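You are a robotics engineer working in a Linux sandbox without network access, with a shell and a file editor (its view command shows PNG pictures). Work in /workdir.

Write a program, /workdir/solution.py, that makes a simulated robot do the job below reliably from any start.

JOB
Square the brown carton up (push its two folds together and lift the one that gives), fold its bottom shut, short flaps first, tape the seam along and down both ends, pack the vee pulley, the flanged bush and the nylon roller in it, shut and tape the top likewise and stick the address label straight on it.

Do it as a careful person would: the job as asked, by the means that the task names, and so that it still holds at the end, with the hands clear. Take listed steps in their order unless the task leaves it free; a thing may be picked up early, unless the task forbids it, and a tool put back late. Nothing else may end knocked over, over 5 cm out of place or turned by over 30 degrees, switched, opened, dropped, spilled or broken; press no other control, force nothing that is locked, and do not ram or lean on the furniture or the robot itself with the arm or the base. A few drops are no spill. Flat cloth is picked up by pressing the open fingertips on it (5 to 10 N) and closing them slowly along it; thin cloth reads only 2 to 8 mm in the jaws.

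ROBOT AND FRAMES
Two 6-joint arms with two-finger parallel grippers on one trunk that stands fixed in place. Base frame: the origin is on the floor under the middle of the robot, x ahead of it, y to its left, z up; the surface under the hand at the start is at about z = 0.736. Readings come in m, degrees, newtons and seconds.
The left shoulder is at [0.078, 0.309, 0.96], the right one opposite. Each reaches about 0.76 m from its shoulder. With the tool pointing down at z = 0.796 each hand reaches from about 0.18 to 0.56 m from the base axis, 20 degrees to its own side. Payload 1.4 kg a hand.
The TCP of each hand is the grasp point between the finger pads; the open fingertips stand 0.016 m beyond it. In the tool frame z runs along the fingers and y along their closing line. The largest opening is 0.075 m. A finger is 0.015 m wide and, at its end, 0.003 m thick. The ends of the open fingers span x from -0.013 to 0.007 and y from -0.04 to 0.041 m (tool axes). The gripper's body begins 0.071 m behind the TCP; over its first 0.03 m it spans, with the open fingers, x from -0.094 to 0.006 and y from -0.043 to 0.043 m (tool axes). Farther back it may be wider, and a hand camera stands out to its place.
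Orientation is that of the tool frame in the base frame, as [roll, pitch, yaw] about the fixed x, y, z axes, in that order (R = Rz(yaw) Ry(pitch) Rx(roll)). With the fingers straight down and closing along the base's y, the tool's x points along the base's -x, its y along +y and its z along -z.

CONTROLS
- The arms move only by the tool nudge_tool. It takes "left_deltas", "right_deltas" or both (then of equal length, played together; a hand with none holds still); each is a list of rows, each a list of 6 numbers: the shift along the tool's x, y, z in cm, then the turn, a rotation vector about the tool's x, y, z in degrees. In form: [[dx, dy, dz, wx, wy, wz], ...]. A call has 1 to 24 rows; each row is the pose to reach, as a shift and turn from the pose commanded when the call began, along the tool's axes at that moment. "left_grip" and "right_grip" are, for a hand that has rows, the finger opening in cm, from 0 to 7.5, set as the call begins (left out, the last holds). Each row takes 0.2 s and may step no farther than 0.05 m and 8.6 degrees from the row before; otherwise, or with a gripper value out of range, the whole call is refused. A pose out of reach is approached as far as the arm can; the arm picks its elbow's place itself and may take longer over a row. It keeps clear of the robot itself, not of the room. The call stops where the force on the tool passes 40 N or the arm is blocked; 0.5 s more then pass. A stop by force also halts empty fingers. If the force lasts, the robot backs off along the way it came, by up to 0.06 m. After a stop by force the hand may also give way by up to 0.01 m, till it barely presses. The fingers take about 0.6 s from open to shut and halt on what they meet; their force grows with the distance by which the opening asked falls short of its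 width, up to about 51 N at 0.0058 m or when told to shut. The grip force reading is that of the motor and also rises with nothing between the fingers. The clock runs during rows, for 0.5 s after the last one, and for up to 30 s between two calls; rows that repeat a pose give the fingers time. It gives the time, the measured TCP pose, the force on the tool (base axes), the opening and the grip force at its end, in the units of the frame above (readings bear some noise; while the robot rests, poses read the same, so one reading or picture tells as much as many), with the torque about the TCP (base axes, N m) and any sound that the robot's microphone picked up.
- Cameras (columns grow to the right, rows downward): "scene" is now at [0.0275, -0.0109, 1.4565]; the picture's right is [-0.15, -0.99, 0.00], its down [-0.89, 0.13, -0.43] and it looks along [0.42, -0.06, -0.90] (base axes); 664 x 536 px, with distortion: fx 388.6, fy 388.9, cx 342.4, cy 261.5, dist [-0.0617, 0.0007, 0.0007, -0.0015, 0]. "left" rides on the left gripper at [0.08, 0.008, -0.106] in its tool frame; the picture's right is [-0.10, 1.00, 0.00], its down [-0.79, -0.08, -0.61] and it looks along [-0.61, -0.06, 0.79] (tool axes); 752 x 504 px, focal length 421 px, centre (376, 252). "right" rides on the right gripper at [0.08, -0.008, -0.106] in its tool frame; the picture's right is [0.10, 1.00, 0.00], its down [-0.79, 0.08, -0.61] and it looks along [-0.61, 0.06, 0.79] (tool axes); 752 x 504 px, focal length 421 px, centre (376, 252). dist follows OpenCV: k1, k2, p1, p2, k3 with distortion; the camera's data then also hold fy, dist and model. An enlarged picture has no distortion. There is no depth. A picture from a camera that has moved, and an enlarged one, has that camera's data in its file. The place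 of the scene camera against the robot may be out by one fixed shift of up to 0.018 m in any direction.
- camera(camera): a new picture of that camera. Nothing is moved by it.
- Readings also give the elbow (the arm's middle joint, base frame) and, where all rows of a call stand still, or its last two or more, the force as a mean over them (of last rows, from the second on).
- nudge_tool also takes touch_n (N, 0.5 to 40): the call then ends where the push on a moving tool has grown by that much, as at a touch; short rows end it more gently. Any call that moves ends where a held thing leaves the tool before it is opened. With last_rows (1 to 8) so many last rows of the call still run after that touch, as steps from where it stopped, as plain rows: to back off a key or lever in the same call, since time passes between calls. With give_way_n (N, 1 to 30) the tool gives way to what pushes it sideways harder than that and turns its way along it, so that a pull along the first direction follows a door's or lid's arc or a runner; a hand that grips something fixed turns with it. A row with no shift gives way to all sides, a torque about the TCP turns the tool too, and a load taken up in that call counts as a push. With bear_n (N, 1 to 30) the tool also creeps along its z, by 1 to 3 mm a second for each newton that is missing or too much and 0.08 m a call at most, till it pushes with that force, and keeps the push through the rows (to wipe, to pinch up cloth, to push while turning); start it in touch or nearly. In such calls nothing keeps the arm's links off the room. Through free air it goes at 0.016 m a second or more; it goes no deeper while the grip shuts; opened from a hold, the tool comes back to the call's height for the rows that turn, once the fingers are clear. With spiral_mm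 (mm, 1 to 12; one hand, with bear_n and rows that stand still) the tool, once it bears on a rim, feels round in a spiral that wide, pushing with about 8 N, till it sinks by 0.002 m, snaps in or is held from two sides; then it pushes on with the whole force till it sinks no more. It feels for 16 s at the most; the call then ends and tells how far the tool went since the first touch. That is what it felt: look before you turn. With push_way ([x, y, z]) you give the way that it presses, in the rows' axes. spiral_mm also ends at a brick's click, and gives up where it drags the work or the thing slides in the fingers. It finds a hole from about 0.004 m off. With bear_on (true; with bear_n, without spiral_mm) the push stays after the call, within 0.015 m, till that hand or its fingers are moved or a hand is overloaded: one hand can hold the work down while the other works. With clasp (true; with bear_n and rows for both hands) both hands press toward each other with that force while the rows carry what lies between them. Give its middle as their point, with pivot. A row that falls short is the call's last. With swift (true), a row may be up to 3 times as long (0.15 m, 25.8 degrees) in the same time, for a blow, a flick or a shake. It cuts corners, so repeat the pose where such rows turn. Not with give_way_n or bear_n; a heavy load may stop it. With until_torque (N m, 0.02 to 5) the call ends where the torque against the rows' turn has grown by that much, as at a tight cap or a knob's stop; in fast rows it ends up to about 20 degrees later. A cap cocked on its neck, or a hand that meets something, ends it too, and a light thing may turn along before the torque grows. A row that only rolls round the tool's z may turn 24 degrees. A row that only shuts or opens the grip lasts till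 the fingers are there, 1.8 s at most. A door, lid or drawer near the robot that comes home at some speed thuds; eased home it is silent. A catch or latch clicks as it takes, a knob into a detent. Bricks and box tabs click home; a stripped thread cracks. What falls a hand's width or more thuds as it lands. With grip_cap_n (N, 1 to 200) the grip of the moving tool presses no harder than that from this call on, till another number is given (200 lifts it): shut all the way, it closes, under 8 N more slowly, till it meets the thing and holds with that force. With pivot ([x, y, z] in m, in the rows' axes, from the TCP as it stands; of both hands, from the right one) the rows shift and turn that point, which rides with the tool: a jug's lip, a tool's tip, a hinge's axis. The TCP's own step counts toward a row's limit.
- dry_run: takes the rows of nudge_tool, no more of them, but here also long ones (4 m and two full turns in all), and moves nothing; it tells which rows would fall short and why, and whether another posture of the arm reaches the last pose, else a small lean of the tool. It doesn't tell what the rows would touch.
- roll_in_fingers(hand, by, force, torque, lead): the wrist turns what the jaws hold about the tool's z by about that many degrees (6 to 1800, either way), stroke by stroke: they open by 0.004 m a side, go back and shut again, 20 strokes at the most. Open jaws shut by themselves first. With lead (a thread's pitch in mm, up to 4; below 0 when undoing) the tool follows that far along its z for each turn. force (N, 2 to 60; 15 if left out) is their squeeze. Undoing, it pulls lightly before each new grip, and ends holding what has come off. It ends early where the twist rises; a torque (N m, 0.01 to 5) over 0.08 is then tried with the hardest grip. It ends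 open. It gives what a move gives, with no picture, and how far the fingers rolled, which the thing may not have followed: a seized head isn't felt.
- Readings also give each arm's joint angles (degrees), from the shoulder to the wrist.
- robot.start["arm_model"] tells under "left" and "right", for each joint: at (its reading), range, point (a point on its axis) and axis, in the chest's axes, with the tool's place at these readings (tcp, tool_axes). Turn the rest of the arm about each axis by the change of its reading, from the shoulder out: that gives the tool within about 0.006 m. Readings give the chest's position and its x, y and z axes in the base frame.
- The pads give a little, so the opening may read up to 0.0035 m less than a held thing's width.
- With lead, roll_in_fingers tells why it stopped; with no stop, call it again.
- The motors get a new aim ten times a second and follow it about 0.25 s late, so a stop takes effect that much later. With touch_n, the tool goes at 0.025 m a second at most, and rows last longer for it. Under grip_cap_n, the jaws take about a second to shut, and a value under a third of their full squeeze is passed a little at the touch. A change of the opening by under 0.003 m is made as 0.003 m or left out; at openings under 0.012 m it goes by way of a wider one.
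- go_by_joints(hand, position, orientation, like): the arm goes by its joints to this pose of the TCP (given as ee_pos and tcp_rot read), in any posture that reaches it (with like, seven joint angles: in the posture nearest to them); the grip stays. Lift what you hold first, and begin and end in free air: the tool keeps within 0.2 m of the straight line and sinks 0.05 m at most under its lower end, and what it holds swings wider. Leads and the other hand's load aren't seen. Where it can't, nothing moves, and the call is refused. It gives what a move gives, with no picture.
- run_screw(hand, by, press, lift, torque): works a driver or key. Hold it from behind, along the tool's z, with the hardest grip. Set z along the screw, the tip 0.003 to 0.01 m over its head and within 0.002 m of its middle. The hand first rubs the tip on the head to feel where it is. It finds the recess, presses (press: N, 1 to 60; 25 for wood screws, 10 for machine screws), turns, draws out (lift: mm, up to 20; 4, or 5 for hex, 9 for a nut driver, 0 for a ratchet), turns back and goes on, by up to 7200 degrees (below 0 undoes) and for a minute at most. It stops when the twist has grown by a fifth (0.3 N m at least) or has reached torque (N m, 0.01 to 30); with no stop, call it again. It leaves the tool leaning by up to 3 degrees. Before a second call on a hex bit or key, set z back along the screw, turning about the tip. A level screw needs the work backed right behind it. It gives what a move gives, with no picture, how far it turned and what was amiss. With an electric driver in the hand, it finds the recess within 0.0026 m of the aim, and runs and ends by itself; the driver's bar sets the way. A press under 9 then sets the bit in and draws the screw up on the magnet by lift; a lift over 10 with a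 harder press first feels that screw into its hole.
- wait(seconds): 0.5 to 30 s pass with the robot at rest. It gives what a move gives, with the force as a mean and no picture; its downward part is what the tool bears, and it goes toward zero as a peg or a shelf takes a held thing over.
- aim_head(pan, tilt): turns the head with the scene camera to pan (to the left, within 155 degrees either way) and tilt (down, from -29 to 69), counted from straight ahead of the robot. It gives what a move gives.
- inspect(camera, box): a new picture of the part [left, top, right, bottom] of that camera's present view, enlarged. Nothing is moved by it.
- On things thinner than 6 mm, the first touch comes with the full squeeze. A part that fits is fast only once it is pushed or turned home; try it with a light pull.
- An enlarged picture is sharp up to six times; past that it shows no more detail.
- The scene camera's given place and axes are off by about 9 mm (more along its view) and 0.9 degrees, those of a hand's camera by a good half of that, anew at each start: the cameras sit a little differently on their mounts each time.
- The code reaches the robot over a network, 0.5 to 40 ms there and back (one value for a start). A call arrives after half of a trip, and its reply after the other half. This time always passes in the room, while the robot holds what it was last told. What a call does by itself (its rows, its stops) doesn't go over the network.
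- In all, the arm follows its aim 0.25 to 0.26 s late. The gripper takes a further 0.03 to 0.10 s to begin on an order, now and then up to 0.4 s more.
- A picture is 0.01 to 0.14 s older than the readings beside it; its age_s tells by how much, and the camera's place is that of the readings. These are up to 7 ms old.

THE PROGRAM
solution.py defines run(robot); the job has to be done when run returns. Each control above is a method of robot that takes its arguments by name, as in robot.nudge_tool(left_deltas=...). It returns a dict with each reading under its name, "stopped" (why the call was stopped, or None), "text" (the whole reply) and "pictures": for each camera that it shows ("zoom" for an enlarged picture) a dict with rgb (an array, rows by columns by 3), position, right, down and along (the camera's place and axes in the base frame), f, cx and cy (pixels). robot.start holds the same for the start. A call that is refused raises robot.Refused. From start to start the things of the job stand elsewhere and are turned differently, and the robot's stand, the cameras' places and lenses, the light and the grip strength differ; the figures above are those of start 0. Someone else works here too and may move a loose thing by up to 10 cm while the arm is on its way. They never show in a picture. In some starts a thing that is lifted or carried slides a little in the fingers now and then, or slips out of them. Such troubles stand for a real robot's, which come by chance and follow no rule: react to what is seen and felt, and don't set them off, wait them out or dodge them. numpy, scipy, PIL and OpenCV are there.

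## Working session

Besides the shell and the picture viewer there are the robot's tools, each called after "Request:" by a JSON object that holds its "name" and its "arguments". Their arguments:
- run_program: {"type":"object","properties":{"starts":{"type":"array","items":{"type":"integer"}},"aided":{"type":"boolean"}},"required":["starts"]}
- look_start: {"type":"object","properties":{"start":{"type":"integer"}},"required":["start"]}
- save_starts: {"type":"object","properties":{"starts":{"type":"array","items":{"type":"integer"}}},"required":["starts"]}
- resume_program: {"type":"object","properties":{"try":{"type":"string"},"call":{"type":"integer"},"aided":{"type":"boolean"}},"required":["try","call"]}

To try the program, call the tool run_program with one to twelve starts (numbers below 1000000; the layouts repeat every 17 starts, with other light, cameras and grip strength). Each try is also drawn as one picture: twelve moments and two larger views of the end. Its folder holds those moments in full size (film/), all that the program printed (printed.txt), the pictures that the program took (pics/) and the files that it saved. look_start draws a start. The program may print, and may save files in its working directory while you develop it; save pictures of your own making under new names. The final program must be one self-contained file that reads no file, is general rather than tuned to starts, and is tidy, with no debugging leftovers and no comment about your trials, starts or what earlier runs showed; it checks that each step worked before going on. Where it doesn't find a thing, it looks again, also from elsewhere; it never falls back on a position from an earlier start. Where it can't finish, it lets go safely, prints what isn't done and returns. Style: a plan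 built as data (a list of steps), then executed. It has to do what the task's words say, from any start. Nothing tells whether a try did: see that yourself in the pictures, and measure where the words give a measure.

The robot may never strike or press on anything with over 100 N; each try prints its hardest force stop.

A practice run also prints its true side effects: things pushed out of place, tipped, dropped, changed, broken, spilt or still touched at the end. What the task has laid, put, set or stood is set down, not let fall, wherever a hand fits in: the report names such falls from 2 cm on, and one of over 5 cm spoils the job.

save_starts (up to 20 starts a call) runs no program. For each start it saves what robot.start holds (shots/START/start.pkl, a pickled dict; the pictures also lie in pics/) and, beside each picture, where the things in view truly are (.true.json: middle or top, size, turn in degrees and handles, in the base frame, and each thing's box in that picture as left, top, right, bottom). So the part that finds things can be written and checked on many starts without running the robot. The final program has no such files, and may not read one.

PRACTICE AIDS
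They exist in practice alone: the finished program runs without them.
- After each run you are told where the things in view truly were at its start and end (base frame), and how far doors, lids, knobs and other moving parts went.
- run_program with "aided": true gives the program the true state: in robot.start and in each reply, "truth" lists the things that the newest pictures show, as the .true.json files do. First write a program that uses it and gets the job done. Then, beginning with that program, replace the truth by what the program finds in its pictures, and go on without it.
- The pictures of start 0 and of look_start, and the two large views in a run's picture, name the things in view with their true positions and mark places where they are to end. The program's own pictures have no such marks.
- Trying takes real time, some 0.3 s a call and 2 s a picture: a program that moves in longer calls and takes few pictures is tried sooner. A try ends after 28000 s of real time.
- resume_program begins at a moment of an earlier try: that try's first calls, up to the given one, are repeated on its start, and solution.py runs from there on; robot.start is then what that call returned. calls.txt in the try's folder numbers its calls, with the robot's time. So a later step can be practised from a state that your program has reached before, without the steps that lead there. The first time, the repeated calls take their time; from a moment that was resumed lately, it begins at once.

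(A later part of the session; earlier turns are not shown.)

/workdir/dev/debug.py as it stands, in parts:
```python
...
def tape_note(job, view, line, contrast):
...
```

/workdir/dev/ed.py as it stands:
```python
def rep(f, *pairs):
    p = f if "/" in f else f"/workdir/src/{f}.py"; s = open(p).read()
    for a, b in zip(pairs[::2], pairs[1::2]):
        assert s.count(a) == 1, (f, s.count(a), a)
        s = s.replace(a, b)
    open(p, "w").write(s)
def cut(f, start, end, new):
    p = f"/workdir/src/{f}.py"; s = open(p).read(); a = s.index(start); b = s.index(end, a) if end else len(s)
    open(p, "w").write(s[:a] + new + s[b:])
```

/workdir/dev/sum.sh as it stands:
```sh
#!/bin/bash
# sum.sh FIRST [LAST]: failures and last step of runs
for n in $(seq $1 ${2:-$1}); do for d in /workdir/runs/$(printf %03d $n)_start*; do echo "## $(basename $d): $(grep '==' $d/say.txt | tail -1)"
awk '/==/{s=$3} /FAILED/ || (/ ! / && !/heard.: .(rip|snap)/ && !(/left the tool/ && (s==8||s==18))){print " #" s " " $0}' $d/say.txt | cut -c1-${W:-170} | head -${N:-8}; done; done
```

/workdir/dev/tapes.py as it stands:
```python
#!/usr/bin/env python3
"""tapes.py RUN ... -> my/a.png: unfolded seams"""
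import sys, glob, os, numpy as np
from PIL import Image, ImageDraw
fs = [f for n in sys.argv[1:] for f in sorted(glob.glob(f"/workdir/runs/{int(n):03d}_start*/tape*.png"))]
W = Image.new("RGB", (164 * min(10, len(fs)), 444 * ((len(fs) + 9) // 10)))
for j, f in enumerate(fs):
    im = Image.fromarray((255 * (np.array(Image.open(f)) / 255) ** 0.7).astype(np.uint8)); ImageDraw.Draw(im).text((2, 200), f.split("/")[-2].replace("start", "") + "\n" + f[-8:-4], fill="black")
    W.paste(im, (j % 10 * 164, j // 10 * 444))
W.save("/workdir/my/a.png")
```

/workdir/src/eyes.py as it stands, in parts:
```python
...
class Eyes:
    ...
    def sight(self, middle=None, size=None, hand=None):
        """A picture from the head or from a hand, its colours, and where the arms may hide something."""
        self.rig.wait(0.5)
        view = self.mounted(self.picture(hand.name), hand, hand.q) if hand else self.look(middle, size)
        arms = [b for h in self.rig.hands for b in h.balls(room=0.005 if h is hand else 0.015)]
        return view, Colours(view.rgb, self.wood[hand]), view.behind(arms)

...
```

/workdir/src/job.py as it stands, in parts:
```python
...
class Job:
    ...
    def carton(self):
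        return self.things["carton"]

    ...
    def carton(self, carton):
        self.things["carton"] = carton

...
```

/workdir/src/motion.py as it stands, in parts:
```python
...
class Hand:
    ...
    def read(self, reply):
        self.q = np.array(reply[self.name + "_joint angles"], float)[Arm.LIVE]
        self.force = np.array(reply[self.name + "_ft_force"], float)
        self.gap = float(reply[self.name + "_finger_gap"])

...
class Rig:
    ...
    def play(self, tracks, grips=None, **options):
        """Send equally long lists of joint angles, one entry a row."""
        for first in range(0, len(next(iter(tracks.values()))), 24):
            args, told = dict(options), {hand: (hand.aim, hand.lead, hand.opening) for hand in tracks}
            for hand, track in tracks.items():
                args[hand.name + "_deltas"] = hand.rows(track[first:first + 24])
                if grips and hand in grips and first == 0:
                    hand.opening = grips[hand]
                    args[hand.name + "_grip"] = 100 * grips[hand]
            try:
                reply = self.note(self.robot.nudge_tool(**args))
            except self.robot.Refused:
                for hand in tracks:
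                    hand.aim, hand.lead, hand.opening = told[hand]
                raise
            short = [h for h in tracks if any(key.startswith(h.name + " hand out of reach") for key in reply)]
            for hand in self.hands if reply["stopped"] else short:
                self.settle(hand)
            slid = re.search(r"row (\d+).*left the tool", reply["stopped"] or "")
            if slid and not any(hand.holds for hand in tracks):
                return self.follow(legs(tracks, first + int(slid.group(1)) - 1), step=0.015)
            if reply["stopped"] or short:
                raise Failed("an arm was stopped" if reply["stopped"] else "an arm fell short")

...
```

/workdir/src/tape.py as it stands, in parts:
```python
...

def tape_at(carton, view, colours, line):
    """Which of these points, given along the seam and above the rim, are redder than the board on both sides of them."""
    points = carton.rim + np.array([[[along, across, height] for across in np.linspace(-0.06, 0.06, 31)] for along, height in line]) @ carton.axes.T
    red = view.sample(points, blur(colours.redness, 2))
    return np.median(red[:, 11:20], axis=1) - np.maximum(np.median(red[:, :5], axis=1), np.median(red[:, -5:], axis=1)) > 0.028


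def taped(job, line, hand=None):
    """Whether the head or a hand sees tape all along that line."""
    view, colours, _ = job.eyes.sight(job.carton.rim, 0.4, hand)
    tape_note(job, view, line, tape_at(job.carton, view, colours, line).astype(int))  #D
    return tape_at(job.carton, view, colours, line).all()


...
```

```bash
cd /workdir && python - <<'E'
exec(open('dev/ed.py').read())
rep("motion", '''            if reply["stopped"] or short:
''', '''            if reply["stopped"] or any(np.abs(args[hand.name + "_deltas"]).max() > 0.01 for hand in short):
''')
rep("tape", '''def tape_at(carton, view, colours, line):
    """Which of these points, given along the seam and above the rim, are redder than the board on both sides of them."""
    points = carton.rim + np.array([[[along, across, height] for across in np.linspace(-0.06, 0.06, 31)] for along, height in line]) @ carton.axes.T
''', '''def tape_at(carton, view, colours, line, aside=0.0):
    """Which of these points, given along the seam and above the rim, are redder than the board on both sides of them."""
    strip = aside + np.linspace(-0.06, 0.06, 31)
    points = carton.rim + np.array([[[along, across, height] for across in strip] for along, height in line]) @ carton.axes.T
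''', '''    """Whether the head or a hand sees tape all along that line."""
    view, colours, _ = job.eyes.sight(job.carton.rim, 0.4, hand)
    tape_note(job, view, line, tape_at(job.carton, view, colours, line).astype(int))  #D
    return tape_at(job.carton, view, colours, line).all()
''', '''    """Whether the head or a hand, whose aim is less sure, sees tape all along that line."""
    view, colours, _ = job.eyes.sight(job.carton.rim, 0.4, hand)
    tape_note(job, view, line, tape_at(job.carton, view, colours, line).astype(int))  #D
    return any(tape_at(job.carton, view, colours, line, aside).all() for aside in ((0, -0.016, 0.016) if hand else (0,)))
''')
E
cat dev/build.py; cat dev/t_tapecol.py | head -30
```

```text
#!/usr/bin/env python3
"""build.py [final] [RUN_START:STEP] [NAME=VALUE ...] [+extra]  -> solution.py"""
import sys, pickle, glob, re, os
ORDER = "kin motion cam eyes things job survey flat flaps tape turn pack label plan".split()
def source(final=False):
    src = "\n\n".join(open(f"/workdir/src/{f}.py").read() for f in ORDER if os.path.exists(f"/workdir/src/{f}.py"))
    if final:
        return "".join(l.replace("  #F", "") for l in src.splitlines(True) if not l.rstrip().endswith("#D"))
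    src = "".join(l for l in src.splitlines(True) if not l.rstrip().endswith("#F"))
    return src + "\n\n" + open("/workdir/dev/debug.py").read()
if __name__ == "__main__":
    src = source("final" in sys.argv)
    for a in sys.argv[1:]:
        if "=" in a: src += a + "\n"
        elif a[0] == "+": src += open(f"/workdir/dev/{a[1:]}.py").read()
        elif ":" in a:
            r, k = a.split(":"); n, _, s = r.partition("_")
            run = sorted(glob.glob(f"/workdir/runs/{int(n):03d}_start{s or '*'}"))[0]
            call, state = pickle.load(open(run + "/states.pkl", "rb"))[int(k)]
            src += f'RESUME = {k}, {call}, "{state.hex()}"\n'
            print("resume", os.path.basename(run), "call", call)
    open("/workdir/solution.py", "w").write(src)
    exec(compile(src, "solution.py", "exec"), {})
exec(open('/workdir/dev/lay.py').read())
import re
for d in sorted(glob.glob('/workdir/runs/08[234]_start*')+glob.glob('/workdir/runs/079_start12')):
    r=d.split('/')[-1].replace('start','')
    L=open(d+'/say.txt').read().split('\n'); S=pickle.load(open(d+'/states.pkl','rb'))
    for i,l in enumerate(L):
        m=re.match(r'(\d+) tape \[(.*)\]',l)
        if not m or len(m[2].split())<5: continue
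        n=int(m[1]); k=max(j for j in S if S[j][0]<n)
        job=replay(state(r,k),r,n); LOUD=False
        c=re.search(r'\[([^\]]*)\] az=(\S+) nz=\S+ th=(\d+)',L[i-1]); C=Carton([float(v) for v in c[1].split()],turn(UP,float(c[2])),float(c[3]))
        view,col,_=job.eyes.sight(C.rim,0.4)
        line=[(-0.1085,-dp) for dp in (0.016,0.031,0.046,0.085)]+[(-0.09,0),(0,0)]
        P=C.rim+np.array([[[a,x,h] for x in np.linspace(-.06,.06,31)] for a,h in line])@C.axes.T
        T=view.sample(P,blur(tones(view.rgb),2))
        D=np.median(T[:,11:20],axis=1)-(np.median(T[:,:5],axis=1)+np.median(T[:,-5:],axis=1))/2
        print(r,n,'light',(100*D[:,0]).round().astype(int),'red',(100*D[:,1]).round().astype(int),'yel',(100*D[:,2]).round().astype(int))
```

```bash
cd /workdir && cat src/flat.py src/flaps.py
```

```text
# ---------------------------------------------------------------- squaring the carton up


def fingertip(point, toward, lean, camera, force=(0, 0, 0), weight=0.3):
    """The tip of the shut fingers at a point; they point that many degrees off straight down, and the camera is on the side given."""
    return Goal(point, oriented(frame(toward * sin(lean) - UP * cos(lean), camera), weight), force=force)


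def dragged(carton, goal, share):
    centre, axes = blend((carton.centre, carton.axes), (goal.centre, goal.axes), share)
    return carton.but(centre=centre, axes=axes)


def drag(job):
    """Press a fingertip of each hand on the flat carton and slide it toward its place."""
    rig, carton = job.rig, job.carton

    def way(hand):
        spot = [-0.02 - 0.11 * hand.side, 0.004, 0.03]
        points = [c.centre + c.axes @ spot for c in (dragged(carton, job.flat, share) for share in np.linspace(0, 1, 4))]
        pull = 3.5 * unit(points[-1] - points[0] + 1e-6)
        stages = [(points[0] + 0.05 * UP, 0 * UP), (points[0], -4 * UP)] + [(point, pull - 4 * UP) for point in points[1:]]
        stages += [(points[-1], 0 * UP), (points[-1] + 0.05 * UP, 0 * UP)]
        outward = heading(azimuth(points[1] - hand.arm.point[0]))
        return rig.plan(hand, [fingertip(point, outward, 20, -outward, force, 0.1) for point, force in stages], job.room("carton"), gap=0)

    ways = {hand: way(hand) for hand in rig.hands}
    job.approach(ways, 0)
    rig.follow(legs(ways, 1), step=0.012)
    job.carton = job.flat


def lay_straight(job):
    for _ in range(5):
        job.park()
        carton = job.see_carton(skew=False)
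        if max(np.linalg.norm(carton.fold(sign) - job.flat.fold(sign)) for sign in (-1, 1)) < 0.03:
            return
        drag(job)
    raise Failed("the flat carton does not slide")


def fold_goals(job, skew, off, rises, leans, push=0.0, presses=(0, 0)):
    """Both fingertips beside the lying carton's folds, as these lie at that skew. The push runs along the walls that are below."""
    lying = job.carton
    near, wall = lying.fold(-1) * [1, 1, 0] + job.table * UP, lying.u * cos(skew) + UP * sin(skew)
    points = near - off * lying.u, near + (Carton.LONG + off) * lying.u + Carton.SHORT * wall
    forces = max(0, push * cos(skew)) * lying.u, -push * wall
    return [fingertip(point + rise * UP, lying.u, lean, lying.n, force - press * UP, 0.6)
            for point, rise, lean, force, press in zip(points, rises, leans, forces, presses)]


def fold_ways(job, stages, from_here=False):
    room, goals = job.room("carton", sunk=0.01), zip(*(fold_goals(job, *stage) for stage in stages))
    return {hand: job.rig.plan(hand, its, room, gap=0, seed=hand.q if from_here else None) for hand, its in zip(job.rig.hands, goals)}


def push_folds(job, height):
    """Feel for the table, meet the right fold so high above it, push both folds together and lift the right one."""
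    rig, leans = job.rig, (30, -30)

    def heights():
        return np.array([hand.place()[2] - job.table for hand in rig.hands])

    ways = fold_ways(job, [(0, 0.02, (0.045, 0.045), leans), (0, 0.02, (-0.002, -0.002), leans, 0, (2, 2))])
    job.approach(ways, 0)
    rig.follow(legs(ways, 1), step=0.012)
    rises = wanted = heights() + [0, height]
    say("touch", mm(heights()))  #D
    for off in (0.02, 0.014, 0.009, 0.005, 0.002):
        rig.follow(fold_ways(job, [(0, off, rises, leans)], True), step=0.012)
        rises = rises + 0.7 * (wanted - heights())
    stages = (0, 1.5, 0), (0, 4, 0), (8, 4, 1), (8, 14, 1.7), (8, 24, 2.2), (25, 14, 1), (45, 7, 1), (60, 4, 1), (40, 4, 1), (20, 4, 1), (15, 0, 0)
    pushes = fold_ways(job, [(skew, 0.002, rises, leans, push, (press, 0)) for skew, push, press in stages], True)
    rig.follow(legs(pushes, 0, 2), step=0.006)
    say("seated", mm(heights() - wanted), mm(np.linalg.norm(rig.left.place() - rig.right.place())))  #D
    rig.follow(legs(pushes, 2, 4), step=0.012, rest=2)
    st(job, f"14 N {mm(heights() - wanted)}")  #D
    rig.follow(legs(pushes, 4, 5), step=0.012, rest=2)
    st(job, f"24 N {mm(heights() - wanted)}")  #D
    rig.follow(legs(pushes, 5, 8), step=0.012, rest=10)
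    st(job, f"60 {mm(np.linalg.norm(rig.left.place() - rig.right.place()))}")  #D
    gave = np.linalg.norm(rig.right.place() - rig.left.place()) < Carton.LONG + Carton.SHORT - 0.012
    rig.follow({hand: way[8:] if gave else way[[8, 9, 1]] for hand, way in pushes.items()}, step=0.012)
    rig.follow(fold_ways(job, [(15 * gave, 0.025, rises + up, leans) for up in (0.005, 0.05)], True), step=0.012)
    job.carton = job.carton.skewed(25 if gave else Carton.FLAT)
    job.park()


def open_up(job):
    for height in (0.008, 0.0105, 0.0055):
        if job.see_carton(*(job.carton.skewed(skew) for skew in (Carton.FLAT, 25))).skew > 12:
            return
        job.carton = job.carton.skewed(Carton.FLAT)
        lay_straight(job)
        push_folds(job, height)
    if job.see_carton().skew < 12:
        raise Failed("the fold does not give")


def bend_open(job):
    """Push the half open carton's folds on until it is past square, so that it stays open."""
    rig, start = job.rig, job.carton.skew

    def at(skew, push=0.0, off=0.006, up=0.0):
        foot, lean = np.interp(skew, [45, 90], [0.002, 0.012]), np.interp(skew, [45, 90], [35, 55])
        return skew, off, (foot + up, up - 0.012), (lean, max(0, skew - 90) / 2), push

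    stages = [at(start, 0, 0.025, 0.045), at(start, 0, 0.025), at(start, 3)]
    stages += [at(skew, np.interp(skew, [45, 90], [6, 2])) for skew in np.linspace(start, 120, 6)[1:]]
    ways = fold_ways(job, stages + [at(90), at(60), at(50, 0, 0.03), at(50, 0, 0.035, 0.04)])
    job.approach(ways, 0)
    rig.follow(legs(ways, 1, len(stages)), step=0.012)
    st(job, "over", True)  #D
    rig.wait(10)
    rig.follow(legs(ways, len(stages)), step=0.012)
    job.carton = job.carton.skewed(55)
    job.park()
    if job.see_carton(job.carton, job.carton.skewed(start)).skew < 40:
        raise Failed("the carton does not stay open")


def stands(job):
    """Find the opened carton, and tell whether it stands or lies."""
    job.park()
    return job.see_carton(job.carton, job.flat.skewed(55), job.upright.but(skew=55)).n[2] > 0.5


def swing_way(job, standing):
    """The right hand's way to the lying carton's upper flap, up until the carton hangs free, and down so that it tips onto its end."""
    lying = job.carton
    start, end = (carton.flap(BACK, 0)[0] - 0.04 * carton.u for carton in (lying, standing))

    def at(share, rise, lean, angle, short=0.0, back=0.0):
        u = unit(lying.u + share * (standing.u - lying.u))
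        tool, flap = (frame(cross(UP, u) * cos(a) - UP * sin(a), u) for a in (lean, angle))
        crease = start + share * (end - start) + rise * UP - short * cross(UP, u)
        return Goal(crease - 0.055 * flap[:, 2] - back * tool[:, 2], oriented(tool, 0.4), local=TCP)

    stages = [(0, 0, 35, 0, 0, 0.055), (0, 0, 35, 0), (0, 0, 35, 25), (0, 0.06, 60, 60), (0.4, 0.08, 85, 85, 0.02),
              (1, 0.06, 92, 92, 0.065), (1, 0.035, 92, 92, 0.055), (1, 0.015, 90, 90, 0.02), (1, 0, 90, 90)]
    return job.rig.plan(job.rig.right, [at(*stage) for stage in stages], job.room("carton"), gap=0.03)


def stand_up(job):
    """Take the lying carton by its upper bottom flap and stand it bottom up."""
    rig, right = job.rig, job.rig.right
    if job.retrying and stands(job):
        return
    if job.carton.skew < 40:
        bend_open(job)
    standing = job.upright.but(skew=job.carton.skew).moved([0, -0.03, -8])
    way = swing_way(job, standing)
    job.approach({right: way}, 0.06)
    rig.follow({right: way[1:2]}, step=0.015)
    rig.follow({right: way[2:3]}, step=0.008, grips={right: 0}, rest=3, grip_cap_n=200)
    st(job, "pinched", True)  #D
    check_pinch(job, [right])
    rig.follow({right: way[3:6]}, step=0.015, swing=5)
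    st(job, "turned")  #D
    rig.follow({right: way[6:]}, step=0.01)
    st(job, "stood")  #D
    job.carton = standing.folded({BACK: -5})
    job.let_go([right])
    if not stands(job):
        raise Failed("the carton has fallen back")


def set_square(job):
    """Bend the standing carton past square so that it stays square, and put it at the work place."""
    rig, goal = job.rig, job.upright

    def carry(*stages):
        cartons = [goal.but(centre=at + rise * UP, axes=turn(UP, seam), skew=skew) for at, rise, seam, skew in stages]
        rig.follow({h: rig.plan(h, [short_pinch(c, h) for c in cartons], job.room("carton"), seed=h.q) for h in rig.hands}, step=0.015, swing=5)

    job.park()
    carton, seam = job.see_carton(), azimuth(goal.u)
    pinch_shorts(job, rig.hands)
    st(job, "pinched")  #D
    carry((carton.centre, 0.015, azimuth(carton.u), carton.skew + 10), (goal.centre, 0.015, seam - 15, 100), (goal.centre, 0.015, seam - 35, 140))
    st(job, "over", True)  #D
    rig.wait(20)
    carry((goal.centre, 0.015, seam - 15, 110), (goal.centre, -0.004, seam, 90))
    job.carton = goal.but(flaps=carton.flaps)
    job.let_go(rig.hands)
    job.park()
    if abs(job.see_carton().skew - 90) > 12:
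        raise Failed("the carton does not stay square")
# ---------------------------------------------------------------- flaps


def pinch_goal(carton, side, along, lean, angle=None, back=0.0, camera=1, force=(0, 0, 0), radius=0.06):
    """The fingers round a flap's free edge, leaning along its crease by that many degrees."""
    hinge, axes = carton.flap(side, angle)
    tool = axes @ frame([-cos(lean), 0, sin(lean)], [0, 0, -camera])
    return Goal(hinge + axes @ [radius, 0, along] - back * tool[:, 2], oriented(tool, 1.0), local=TCP, force=force)


def short_side(hand):
    """A hand's short flap, where along its crease the hand works, and how it leans."""
    return (LEFT, 0.035, -5) if hand.side > 0 else (RIGHT, 0.006, -22)


def short_pinch(carton, hand, **options):
    return pinch_goal(carton, *short_side(hand), camera=-1, **options)


def check_pinch(job, hands):
    if min(hand.gap for hand in hands) < 0.001:
        raise Failed("the fingers missed the flap")


def pinch_shorts(job, hands):
    """Take hold of the short flaps, each with the hand on its side."""
    rig = job.rig
    ways = {h: rig.plan(h, [short_pinch(job.carton, h, back=back) for back in (0.06, 0.0)], job.room("carton"), gap=OPEN) for h in hands}
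    job.approach(ways, OPEN)
    rig.follow(legs(ways, 1), step=0.015)
    rig.follow(legs(ways, 1), grips=dict.fromkeys(hands, 0), grip_cap_n=200)
    check_pinch(job, hands)


def push_goal(carton, hand, angle, inward=1, push=0.0, off=0.0, up=0.0):
    """One finger of the open hand against the short flap on its side, to push it in (1) or out (-1). The left hand leans clear of the right."""
    side, along, lean = short_side(hand)
    hinge, upright = carton.flap(side, 0)
    axes = carton.flap(side, angle)[1]
    tool = carton.flap(side, 3 * inward - 9 if side == LEFT else 0)[1] @ frame([-cos(lean), 0, sin(lean)], EZ)
    finger = [-0.003, 0.04 * inward * np.sign(tool[:, 1] @ upright[:, 1]), 0.015]
    below_edge = carton.flap(side, inward * max(inward * angle, 20))[1][:, 0] * np.interp(angle, [90, 135], [0.018, 0.03])
    point = hinge + axes @ [carton.FLAP, -0.002 * inward, along] - below_edge + upright @ [up, -off * inward, 0]
    return Goal(point, oriented(tool, 0.6), local=finger, force=push * (inward * axes[:, 1] - 0.25 * UP))


def push_short(job, hand, end, force):
    """Push a short flap round to that angle, while the other hand holds the opposite one."""
    rig, anchor, carton, side = job.rig, job.rig.other(hand), job.carton, short_side(hand)[0]
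    start = np.clip(carton.flaps[side], -70, 20)
    inward = np.sign(end - start)
    goals = [push_goal(carton, hand, start, inward, off=0.022, up=up) for up in (0.055, 0)] + [push_goal(carton, hand, start, inward)]
    for angle in np.arange(end, start, -20 * inward)[::-1]:
        goals.append(push_goal(carton, hand, angle, inward, force * np.interp(abs(angle - start), [0, 20], [0.5, 1])))
    way = rig.plan(hand, goals, job.room("carton"), gap=OPEN)
    job.approach({hand: way}, OPEN)
    brace = [anchor.pushing(anchor.aim, -0.7 * goal.force * [1, 1, 0] - UP) for goal in goals]
    rig.follow({hand: way[1:], anchor: brace[1:-1] + [anchor.aim]}, step=0.012)
    job.carton = carton.folded({side: end})
    st(job, "pushed")  #D


def spread_flap(job):
    """Bend the near short flap outward, which makes room for the hand."""
    carton_ready(job)
    pinch_shorts(job, [job.rig.right])
    push_short(job, job.rig.left, -100, 4)
    job.rig.wait(8)
    job.let_go(job.rig.hands, rise=0.09)
    job.carton = job.carton.folded({LEFT: -60})
    job.park()
    if job.see_carton(flaps=[LEFT]).flaps[LEFT] > -35:
        raise Failed("the flap does not stay open")


def tuck_short(job, hand):
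    """Push a short flap in and clamp it to its wall, bent well past shut."""
    rig, (side, along, _) = job.rig, short_side(hand)
    for force in (5, 10):
        push_short(job, hand, 130, force)
        if hand.place()[2] < job.carton.rim[2] - 0.015:
            break
        rig.follow({hand: rig.shifted(hand, 0.02 * UP, 0.11 * UP)}, step=0.02)
        job.carton = job.carton.folded({side: 35})
    else:
        raise Failed("the short flap jams")
    hinge, upright = job.carton.flap(side, 0)
    clamp = Goal(hinge + upright @ [-0.034, 0.014, along], push_goal(job.carton, hand, 0).along, force=-4.5 * UP)
    rig.follow({hand: rig.plan(hand, [clamp], job.room("carton"), seed=hand.q)}, step=0.004, grips={hand: 0.024}, grip_cap_n=20, rest=4)
    st(job, "clamped", True)  #D


def fold_shorts(job):
    left, right = job.rig.hands
    if carton_ready(job).flaps[RIGHT] < 45:
        pinch_shorts(job, [right])
        tuck_short(job, left)
        job.let_go([right])
        tuck_short(job, right)
        job.rig.wait(12)
        job.let_go([left, right], 0.055, 0.13)
    job.carton = job.carton.folded({LEFT: 85, RIGHT: 85})
    job.park()
    if job.see_carton(job.carton, job.carton.folded({RIGHT: 0})).flaps[RIGHT] < 45:
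        raise Failed("the short flaps do not stay down")


def hold_shorts(job):
    """Keep both short flaps down with the open fingers of the right hand. Gives the hand's way out."""
    rig, right, carton = job.rig, job.rig.right, job.carton
    tool = carton.axes @ frame([-sin(5), -sin(8), -cos(8)], -EY)
    stages = (0.11, 0), (0.03, 0), (-0.014, 2)
    goals = [Goal(carton.rim + carton.axes @ [0, -0.042, height], oriented(tool, 0.6), force=-press * UP) for height, press in stages]
    way = rig.plan(right, goals, job.room("carton"), gap=OPEN)
    job.approach({right: way}, OPEN)
    rig.follow({right: way[1:]}, step=0.015)
    st(job, "holding", True)  #D
    return rig.shifted(right, *np.array([[0, 0.005, 0.03], [0, 0.03, 0.08], [0.06, 0.03, 0.14]]) @ carton.axes.T)


def closing_arc(carton, side, along):
    """Places and forces for a fingertip that comes down on a half shut long flap and presses it flat."""
    def at(angle):
        hinge, axes = carton.flap(side, angle)
        return hinge + axes @ [0.053, -0.003, 0] + along * carton.u

    start = carton.flaps[side]
    return [(at(start) + 0.05 * UP, 0 * UP)] + [(at(start + share * (90 - start)), -10 * share * UP) for share in (0, 0.4, 0.7, 1)]


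def hold_front(job, clear_of=()):
    """Press the front long flap flat with the right hand. Gives the hand's way out."""
    rig, right, carton = job.rig, job.rig.right, job.carton
    goals = [fingertip(point, carton.w, 35, -carton.w, force) for point, force in closing_arc(carton, FRONT, 0.083)]
    way = rig.plan(right, goals, job.room("carton") + list(clear_of), gap=0)
    job.approach({right: way}, 0)
    rig.follow({right: way[1:]}, step=0.012)
    st(job, "front down", True)  #D
    return way[-2::-1]


def crease_long(job, side):
    """Take a long flap by its near end and roll it almost shut, while the right hand keeps down what is in its way."""
    def camera_clears_stand(carton):
        return (carton.wall(side)[0] - 0.226 * carton.u)[0] > 0.213

    rig, (left, right), carton = job.rig, job.rig.hands, carton_ready(job, camera_clears_stand)
    sign, start = 1 if side == BACK else -1, carton.flaps[side]

    def at(angle, press=0.0, back=0.0):
        return pinch_goal(carton, side, -0.094 * sign, 72 * sign, angle, back, sign, -press * UP, 0.044 + back)

    goals = [at(start, back=0.04), at(start), at(start, 4), at(15, 5), at(32, 6), at(50, 7), at(65, 8), at(77, 8), at(65, 3), at(45), at(45, back=0.04)]
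    way = rig.plan(left, goals, job.room("carton"), gap=0.02, margin=0.018)
    job.approach({left: way}, 0.05)
    rig.follow({left: way[1:2]}, step=0.015)
    rig.grip(left, 0, grip_cap_n=200)
    st(job, "pinched")  #D
    check_pinch(job, [left])
    out = hold_shorts(job) if side == FRONT else hold_front(job)
    job.carton = carton.folded({side: max(start, 20)})
    rig.follow({left: way[2:5]}, step=0.012, swing=5)
    st(job, "32", True)  #D
    if side == FRONT:
        rig.follow({right: out}, step=0.02)
    rig.follow({left: way[5:8]}, step=0.012, swing=5)
    st(job, "80", True)  #D
    rig.wait(10)
    rig.follow({left: way[8:10]}, step=0.012, swing=5)
    if side == BACK:
        rig.follow({right: out}, step=0.015)
    rig.grip(left, 0.03)
    rig.follow({left: way[10:]}, step=0.015)
    job.carton = carton.folded({side: 45})
    job.park()
    if job.see_carton().flaps[side] < 30:
        raise Failed("the long flap does not stay bent")


def hold_longs(job):
    """Press the long flaps shut one after the other, and leave the left hand's fingers astride the seam."""
    rig, (left, right), carton = job.rig, job.rig.hands, job.carton
    arc = closing_arc(carton, BACK, -0.045)
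    goals = [fingertip(point - 0.022 * carton.w, carton.u, 24, -carton.u, force, 0.6) for point, force in arc + [(arc[-1][0], -19 * UP)]]
    way = rig.plan(left, goals, job.room("carton"), gap=0.04)
    hold_front(job, [b for q in way[:2] for b in left.balls(q, 0.025)])
    job.approach({left: way}, 0.04)
    rig.follow({left: way[1:-1]}, step=0.012)
    st(job, "both down", True)  #D
    rig.follow({left: way[-1:], right: rig.shifted(right, 0.005 * UP, 0.05 * (UP - carton.w + carton.u))}, step=0.012)
    job.carton = carton.folded(dict.fromkeys(range(4), 90))
    job.park(right)
    st(job, "shut", True)  #D
```

```bash
cd /workdir && python dev/build.py && df -h /workdir | tail -1 && du -sh runs | tail -1
```

```text
/dev/vda        252G  9.2G   72G  12% /
7.6G	runs
```

Request:
{"name": "run_program", "arguments": {"starts": [30,31,33,34,35,36], "aided": true}}

```text
start 30: the program ran to its end; ended at 1350 s after 674 calls; force stops 0; side effects: none; picture: runs/096_start30/film.png
truly, at the start (base frame, m): brown carton middle [0.385, -0.176, 0.742], turned -78.0 degrees; vee pulley middle [0.522, 0.014, 0.754], turned -162.0 degrees; brown carton inside top [0.344, -0.185, 0.819], turned -78.0 degrees; flanged bush middle [0.355, 0.097, 0.755], turned 72.0 degrees; nylon roller middle [0.602, 0.048, 0.756], turned -131.0 degrees; address label middle [0.466, 0.186, 0.815], turned -70.0 degrees; brown carton front bottom flap middle [0.301, -0.194, 0.742], turned to 0.0 degrees (shut 90.0, open 0.0); brown carton left bottom flap middle [0.298, -0.164, 0.749], turned to 0.0 degrees (shut 90.0, open 0.0); brown carton back bottom flap middle [0.333, -0.341, 0.751], turned to 0.0 degrees (shut 90.0, open 0.0); brown carton left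 wall middle [0.379, -0.146, 0.749], turned to 2.0 degrees (shut 90.0, open 0.0); brown carton back wall middle [0.418, -0.322, 0.751], turned to 178.0 degrees (shut 90.0, open 0.0); label feeder middle [0.497, 0.198, 0.778], turned -70.0 degrees; brown carton left top flap middle [0.459, -0.129, 0.749], turned to 0.0 degrees (shut 90.0, open 0.0); brown carton front top flap middle [0.47, -0.157, 0.742], turned to 0.0 degrees (shut 90.0, open 0.0); brown carton back top flap middle [0.502, -0.304, 0.751], turned to 0.0 degrees (shut 90.0, open 0.0)
truly, at the end (base frame, m): brown carton middle [0.399, -0.138, 0.79], turned 137.0 degrees; nylon roller middle [0.417, -0.052, 0.763], turned -88.0 degrees; address label middle [0.473, -0.054, 0.841], turned -133.0 degrees; label feeder middle [0.497, 0.197, 0.778], turned -70.0 degrees; red tape gun middle [0.514, -0.581, 0.769], turned 16.0 degrees
truly, parts that move: brown carton front bottom flap turns from 90 (shut) to 0 (open) degrees: 0 at the start, -0.3 to 90.5 on the way, 90 at the end; brown carton left bottom flap turns from 90 (shut) to 0 (open) degrees: 0 at the start, -4.5 to 158.8 on the way, 89.7 at the end; brown carton back bottom flap turns from 90 (shut) to 0 (open) degrees: 0 at the start, -19.5 to 90.5 on the way, 90 at the end; brown carton left wall turns from 90 (shut) to 0 (open) degrees: 2 at the start, 2 to 135 on the way, 87.6 at the end; brown carton back wall turns from 90 (shut) to 0 (open) degrees: 178 at the start, 45 to 178 on the way, 92.4 at the end; brown carton left top flap turns from 90 (shut) to 0 (open) degrees: 0 at the start, -1.7 to 139.8 on the way, 90 at the end; brown carton front top flap turns from 90 (shut) to 0 (open) degrees: 0 at the start, -1.8 to 90.3 on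 the way, 90.2 at the end; brown carton back top flap turns from 90 (shut) to 0 (open) degrees: 0 at the start, -1 to 90.3 on the way, 90.3 at the end

start 31: the program ran to its end; ended at 1364 s after 702 calls; force stops 1, the hardest at 40 N; side effects: none; picture: runs/096_start31/film.png
truly, at the start (base frame, m): brown carton middle [0.435, -0.176, 0.748], turned -84.0 degrees; vee pulley middle [0.313, 0.13, 0.76], turned -100.0 degrees; brown carton inside top [0.393, -0.18, 0.825], turned -84.0 degrees; flanged bush middle [0.455, 0.051, 0.761], turned 112.0 degrees; nylon roller middle [0.555, -0.031, 0.762], turned 145.0 degrees; address label middle [0.487, 0.188, 0.821], turned -100.0 degrees; brown carton left bottom flap middle [0.349, -0.154, 0.755], turned to 0.0 degrees (shut 90.0, open 0.0); brown carton front bottom flap middle [0.349, -0.185, 0.748], turned to 0.0 degrees (shut 90.0, open 0.0); brown carton left wall middle [0.431, -0.146, 0.755], turned to 2.0 degrees (shut 90.0, open 0.0); brown carton back bottom flap middle [0.365, -0.334, 0.757], turned to 0.0 degrees (shut 90.0, open 0.0); top nut middle [0.333, 0.515, 0.753], turned 96.0 degrees; brown carton back wall middle [0.45, -0.325, 0.757], turned to 178.0 degrees (shut 90.0, open 0.0); die spring middle [0.441, 0.486, 0.771], turned -84.0 degrees; brown carton left top flap middle [0.513, -0.137, 0.755], turned to 0.0 degrees (shut 90.0, open 0.0); brown carton front top flap middle [0.52, -0.166, 0.748], turned to 0.0 degrees (shut 90.0, open 0.0); brown carton back top flap middle [0.536, -0.315, 0.757], turned to 0.0 degrees (shut 90.0, open 0.0)
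truly, at the end (base frame, m): brown carton middle [0.403, -0.127, 0.796], turned 140.0 degrees; nylon roller middle [0.413, -0.04, 0.769], turned 117.0 degrees; address label middle [0.471, -0.038, 0.847], turned -130.0 degrees; label feeder middle [0.519, 0.182, 0.784], turned -100.0 degrees
truly, parts that move: brown carton left bottom flap turns from 90 (shut) to 0 (open) degrees: 0 at the start, -4.7 to 157.9 on the way, 89.7 at the end; brown carton front bottom flap turns from 90 (shut) to 0 (open) degrees: 0 at the start, -0.2 to 90.5 on the way, 90 at the end; brown carton left wall turns from 90 (shut) to 0 (open) degrees: 2 at the start, 2 to 135 on the way, 87.5 at the end; brown carton back bottom flap turns from 90 (shut) to 0 (open) degrees: 0 at the start, -21 to 90.5 on the way, 90 at the end; brown carton back wall turns from 90 (shut) to 0 (open) degrees: 178 at the start, 45 to 178 on the way, 92.5 at the end; brown carton left top flap turns from 90 (shut) to 0 (open) degrees: 0 at the start, -1.1 to 139.8 on the way, 90 at the end; brown carton front top flap turns from 90 (shut) to 0 (open) degrees: 0 at the start, -1 to 90.3 on the way, 90.2 at the end; brown carton back top flap turns from 90 (shut) to 0 (open) degrees: 0 at the start, -1.7 to 90.3 on the way, 90.3 at the end

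start 33: the program ran to its end; ended at 1363 s after 672 calls; force stops 0; side effects: none; picture: runs/096_start33/film.png
truly, at the start (base frame, m): vee pulley middle [0.353, -0.112, 0.745], turned -144.0 degrees; brown carton inside top [0.488, -0.235, 0.81], turned -132.0 degrees; flanged bush middle [0.542, 0.141, 0.746], turned 5.0 degrees; nylon roller middle [0.394, 0.21, 0.747], turned 155.0 degrees; address label middle [0.629, 0.028, 0.806], turned -103.0 degrees; brown carton back bottom flap middle [0.355, -0.318, 0.742], turned to 0.0 degrees (shut 90.0, open 0.0); brown carton front bottom flap middle [0.455, -0.206, 0.733], turned to 0.0 degrees (shut 90.0, open 0.0); brown carton left bottom flap middle [0.478, -0.186, 0.739], turned to 0.0 degrees (shut 90.0, open 0.0); brown carton back wall middle [0.419, -0.375, 0.742], turned to 178.0 degrees (shut 90.0, open 0.0); brown carton left wall middle [0.539, -0.241, 0.739], turned to 2.0 degrees (shut 90.0, open 0.0); brown carton back top flap middle [0.484, -0.433, 0.742], turned to 0.0 degrees (shut 90.0, open 0.0); brown carton front top flap middle [0.583, -0.321, 0.733], turned to 0.0 degrees (shut 90.0, open 0.0); brown carton left top flap middle [0.601, -0.296, 0.739], turned to 0.0 degrees (shut 90.0, open 0.0); label feeder middle [0.662, 0.021, 0.769], turned -103.0 degrees; die spring middle [0.524, 0.406, 0.756], turned -91.0 degrees; top nut middle [0.42, 0.448, 0.738], turned 89.0 degrees
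truly, at the end (base frame, m): brown carton middle [0.372, -0.205, 0.781], turned 133.0 degrees; vee pulley middle [0.475, -0.205, 0.752], turned -118.0 degrees; nylon roller middle [0.391, -0.121, 0.754], turned 120.0 degrees; address label middle [0.448, -0.127, 0.831], turned -137.0 degrees; die spring middle [0.524, 0.406, 0.756], turned -91.0 degrees; red tape gun middle [0.513, -0.668, 0.76], turned -16.0 degrees; brown carton front top flap middle [0.4, -0.179, 0.829], turned to 90.2 degrees (shut 90.0, open 0.0); brown carton left top flap middle [0.472, -0.201, 0.825], turned to 89.9 degrees (shut 90.0, open 0.0)
truly, parts that move: brown carton back bottom flap turns from 90 (shut) to 0 (open) degrees: 0 at the start, -18.7 to 90.5 on the way, 90 at the end; brown carton front bottom flap turns from 90 (shut) to 0 (open) degrees: 0 at the start, -0.2 to 90.5 on the way, 90 at the end; brown carton left bottom flap turns from 90 (shut) to 0 (open) degrees: 0 at the start, -2.8 to 157.6 on the way, 89.7 at the end; brown carton back wall turns from 90 (shut) to 0 (open) degrees: 178 at the start, 45 to 178 on the way, 92.4 at the end; brown carton left wall turns from 90 (shut) to 0 (open) degrees: 2 at the start, 2 to 135 on the way, 87.6 at the end; brown carton back top flap turns from 90 (shut) to 0 (open) degrees: 0 at the start, -0.3 to 90.3 on the way, 90.2 at the end; brown carton front top flap turns from 90 (shut) to 0 (open) degrees: 0 at the start, -1.6 to 90.3 on the way, 90.2 at the end; brown carton left top flap turns from 90 (shut) to 0 (open) degrees: 0 at the start, -1.3 to 139.8 on the way, 89.9 at the end

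start 34: the program ran to its end; ended at 1415 s after 702 calls; force stops 0; side effects: none; picture: runs/096_start34/film.png
truly, at the start (base frame, m): brown carton middle [0.361, -0.171, 0.733], turned -105.0 degrees; vee pulley middle [0.318, 0.02, 0.745], turned -1.0 degrees; brown carton inside top [0.32, -0.159, 0.81], turned -105.0 degrees; flanged bush middle [0.392, 0.043, 0.746], turned -118.0 degrees; nylon roller middle [0.286, 0.132, 0.747], turned 162.0 degrees; address label middle [0.454, 0.148, 0.806], turned -85.0 degrees; brown carton left wall middle [0.369, -0.142, 0.739], turned to 2.0 degrees (shut 90.0, open 0.0); brown carton back wall middle [0.321, -0.315, 0.742], turned to 178.0 degrees (shut 90.0, open 0.0); brown carton front bottom flap middle [0.278, -0.148, 0.733], turned to 0.0 degrees (shut 90.0, open 0.0); brown carton left bottom flap middle [0.289, -0.12, 0.739], turned to 0.0 degrees (shut 90.0, open 0.0); brown carton back bottom flap middle [0.238, -0.292, 0.742], turned to 0.0 degrees (shut 90.0, open 0.0); brown carton front top flap middle [0.444, -0.194, 0.733], turned to 0.0 degrees (shut 90.0, open 0.0); brown carton left top flap middle [0.448, -0.164, 0.739], turned to 0.0 degrees (shut 90.0, open 0.0); brown carton back top flap middle [0.404, -0.338, 0.742], turned to 0.0 degrees (shut 90.0, open 0.0); label feeder middle [0.487, 0.151, 0.769], turned -85.0 degrees; leaflet middle [0.654, -0.189, 0.864], turned -92.0 degrees
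truly, at the end (base frame, m): brown carton middle [0.338, -0.217, 0.781], turned 136.0 degrees; nylon roller middle [0.355, -0.133, 0.754], turned -145.0 degrees; address label middle [0.417, -0.134, 0.832], turned -131.0 degrees; die spring middle [0.463, 0.437, 0.756], turned -93.0 degrees; red tape gun middle [0.385, -0.555, 0.76], turned -1.0 degrees; headed punch middle [0.556, 0.497, 0.769], turned -93.0 degrees; punch block middle [0.557, 0.522, 0.745], turned -93.0 degrees; label feeder middle [0.487, 0.15, 0.769], turned -85.0 degrees; brown carton front top flap middle [0.364, -0.189, 0.829], turned to 90.2 degrees (shut 90.0, open 0.0); brown carton left top flap middle [0.439, -0.208, 0.825], turned to 89.9 degrees (shut 90.0, open 0.0)
truly, parts that move: brown carton left wall turns from 90 (shut) to 0 (open) degrees: 2 at the start, 2 to 135 on the way, 88.4 at the end; brown carton back wall turns from 90 (shut) to 0 (open) degrees: 178 at the start, 45 to 178 on the way, 91.6 at the end; brown carton front bottom flap turns from 90 (shut) to 0 (open) degrees: 0 at the start, -0.2 to 90.5 on the way, 90 at the end; brown carton left bottom flap turns from 90 (shut) to 0 (open) degrees: 0 at the start, -4.6 to 156.9 on the way, 89.7 at the end; brown carton back bottom flap turns from 90 (shut) to 0 (open) degrees: 0 at the start, -16.3 to 90.6 on the way, 90 at the end; brown carton front top flap turns from 90 (shut) to 0 (open) degrees: 0 at the start, -8.7 to 90.3 on the way, 90.2 at the end; brown carton left top flap turns from 90 (shut) to 0 (open) degrees: 0 at the start, -1.2 to 139.8 on the way, 89.9 at the end; brown carton back top flap turns from 90 (shut) to 0 (open) degrees: 0 at the start, -0.6 to 88.4 on the way, 88.4 at the end

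start 35: the program ran to its end; ended at 1332 s after 668 calls; force stops 0; side effects: none; picture: runs/096_start35/film.png
truly, at the start (base frame, m): brown carton middle [0.49, -0.159, 0.739], turned -65.0 degrees; vee pulley middle [0.414, 0.057, 0.751], turned 175.0 degrees; brown carton inside top [0.452, -0.177, 0.815], turned -65.0 degrees; flanged bush middle [0.535, 0.022, 0.752], turned -169.0 degrees; nylon roller middle [0.341, -0.032, 0.753], turned 177.0 degrees; address label middle [0.506, 0.164, 0.812], turned -95.0 degrees; brown carton left bottom flap middle [0.403, -0.167, 0.745], turned to 0.0 degrees (shut 90.0, open 0.0); brown carton front bottom flap middle [0.412, -0.196, 0.739], turned to 0.0 degrees (shut 90.0, open 0.0); brown carton back bottom flap middle [0.476, -0.331, 0.748], turned to 0.0 degrees (shut 90.0, open 0.0); brown carton left wall middle [0.477, -0.132, 0.745], turned to 2.0 degrees (shut 90.0, open 0.0); top nut middle [0.449, 0.536, 0.744], turned 88.0 degrees; brown carton back wall middle [0.554, -0.295, 0.748], turned to 178.0 degrees (shut 90.0, open 0.0); die spring middle [0.553, 0.493, 0.762], turned -92.0 degrees; brown carton left top flap middle [0.552, -0.097, 0.745], turned to 0.0 degrees (shut 90.0, open 0.0); brown carton front top flap middle [0.568, -0.122, 0.739], turned to 0.0 degrees (shut 90.0, open 0.0); strip guide middle [0.428, 0.692, 0.742], turned -86.0 degrees
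truly, at the end (base frame, m): brown carton middle [0.39, -0.13, 0.787], turned 137.0 degrees; nylon roller middle [0.407, -0.047, 0.76], turned -176.0 degrees; address label middle [0.467, -0.047, 0.837], turned -134.0 degrees; top nut middle [0.449, 0.536, 0.744], turned 88.0 degrees; die spring middle [0.553, 0.493, 0.762], turned -92.0 degrees; red tape gun middle [0.499, -0.591, 0.766], turned -3.0 degrees; backing plate middle [0.546, 0.614, 0.747], turned -95.0 degrees; label feeder middle [0.539, 0.161, 0.774], turned -95.0 degrees
truly, parts that move: brown carton left bottom flap turns from 90 (shut) to 0 (open) degrees: 0 at the start, -5.1 to 159.4 on the way, 89.7 at the end; brown carton front bottom flap turns from 90 (shut) to 0 (open) degrees: 0 at the start, -0.7 to 90.6 on the way, 90 at the end; brown carton back bottom flap turns from 90 (shut) to 0 (open) degrees: 0 at the start, -18.8 to 90.1 on the way, 90 at the end; brown carton left wall turns from 90 (shut) to 0 (open) degrees: 2 at the start, 2 to 135 on the way, 87.5 at the end; brown carton back wall turns from 90 (shut) to 0 (open) degrees: 178 at the start, 45 to 178 on the way, 92.5 at the end; brown carton left top flap turns from 90 (shut) to 0 (open) degrees: 0 at the start, -1.1 to 142.8 on the way, 90 at the end; brown carton front top flap turns from 90 (shut) to 0 (open) degrees: 0 at the start, -2.2 to 90.4 on the way, 90.2 at the end; brown carton back top flap turns from 90 (shut) to 0 (open) degrees: 0 at the start, -3.8 to 90.3 on the way, 90.3 at the end

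start 36: the program ran to its end; ended at 1472 s after 730 calls; force stops 0; side effects: none; picture: runs/096_start36/film.png
truly, at the start (base frame, m): vee pulley middle [0.494, 0.066, 0.751], turned 146.0 degrees; brown carton inside top [0.399, -0.102, 0.815], turned -128.0 degrees; flanged bush middle [0.532, 0.156, 0.752], turned 103.0 degrees; nylon roller middle [0.389, 0.07, 0.753], turned -55.0 degrees; address label middle [0.642, 0.051, 0.812], turned -98.0 degrees; brown carton back wall middle [0.339, -0.245, 0.748], turned to 178.0 degrees (shut 90.0, open 0.0); brown carton back top flap middle [0.407, -0.299, 0.748], turned to 0.0 degrees (shut 90.0, open 0.0); brown carton back bottom flap middle [0.272, -0.192, 0.748], turned to 0.0 degrees (shut 90.0, open 0.0); brown carton front top flap middle [0.5, -0.181, 0.739], turned to 0.0 degrees (shut 90.0, open 0.0); brown carton left wall middle [0.451, -0.104, 0.745], turned to 2.0 degrees (shut 90.0, open 0.0); brown carton left top flap middle [0.516, -0.155, 0.745], turned to 0.0 degrees (shut 90.0, open 0.0); brown carton front bottom flap middle [0.364, -0.074, 0.739], turned to 0.0 degrees (shut 90.0, open 0.0); brown carton left bottom flap middle [0.386, -0.053, 0.745], turned to 0.0 degrees (shut 90.0, open 0.0); top nut middle [0.446, 0.558, 0.744], turned 84.0 degrees; red tape gun middle [0.4, -0.515, 0.766], turned 11.0 degrees; die spring middle [0.546, 0.507, 0.762], turned -96.0 degrees
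truly, at the end (base frame, m): brown carton middle [0.403, -0.171, 0.787], turned 138.0 degrees; nylon roller middle [0.418, -0.083, 0.76], turned -105.0 degrees; address label middle [0.478, -0.084, 0.837], turned -131.0 degrees; red tape gun middle [0.398, -0.516, 0.766], turned 10.0 degrees
truly, parts that move: brown carton back wall turns from 90 (shut) to 0 (open) degrees: 178 at the start, 45 to 178 on the way, 91.5 at the end; brown carton back top flap turns from 90 (shut) to 0 (open) degrees: 0 at the start, -1.3 to 90.3 on the way, 90.3 at the end; brown carton back bottom flap turns from 90 (shut) to 0 (open) degrees: 0 at the start, -19.8 to 90.5 on the way, 90 at the end; brown carton front top flap turns from 90 (shut) to 0 (open) degrees: 0 at the start, -1 to 90.3 on the way, 90.2 at the end; brown carton left wall turns from 90 (shut) to 0 (open) degrees: 2 at the start, 2 to 135 on the way, 88.5 at the end; brown carton left top flap turns from 90 (shut) to 0 (open) degrees: 0 at the start, -1.4 to 139.8 on the way, 90 at the end; brown carton front bottom flap turns from 90 (shut) to 0 (open) degrees: 0 at the start, -1.4 to 90.7 on the way, 90 at the end; brown carton left bottom flap turns from 90 (shut) to 0 (open) degrees: 0 at the start, -5.2 to 162 on the way, 89.7 at the end
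```

```bash
cd /workdir && N=8 W=170 dev/sum.sh 96; python dev/tapes.py 96 >/dev/null 2>&1; ls my/
```

```text
## 096_start30: 672 == 25 end t=1348
 #5 195 ! nudge_tool stopped=None {'right hand out of reach, approached as far as the arm can': "row 1 (row 1: the arm can't take that pose from this posture; short by 0.
## 096_start31: 700 == 25 end t=1361
 #2 106 FAILED the fingers missed the vee pulley <- make_room put_aside pick
 #15 445 ! nudge_tool stopped=stopped in row 1 (left hand): the force on the tool passed its limit at 40 N (the readings {}
 #15 446 ! go_by_joints stopped=stopped (left hand): the held thing left the tool; the commanded pose is now the measured  {'stopped (left hand)': 'the held thing left th
 #15 448 FAILED an arm was stopped <- pack pick grip play
## 096_start33: 670 == 25 end t=1360
 #15 392 FAILED the fingers missed the vee pulley <- pack pick
## 096_start34: 700 == 25 end t=1413
## 096_start35: 666 == 25 end t=1329
 #18 507 ! nudge_tool stopped=None {'right hand out of reach, approached as far as the arm can': "row 1 (row 1: the arm can't take that pose from this posture; short by 0
## 096_start36: 728 == 25 end t=1469
 #2 106 FAILED the fingers missed the nylon roller <- make_room put_aside pick
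 #8 274 FAILED the short flaps do not stay down <- fold_shorts
a.png
b.png
sheet0.png
sheet1.png
sheet2.png
```

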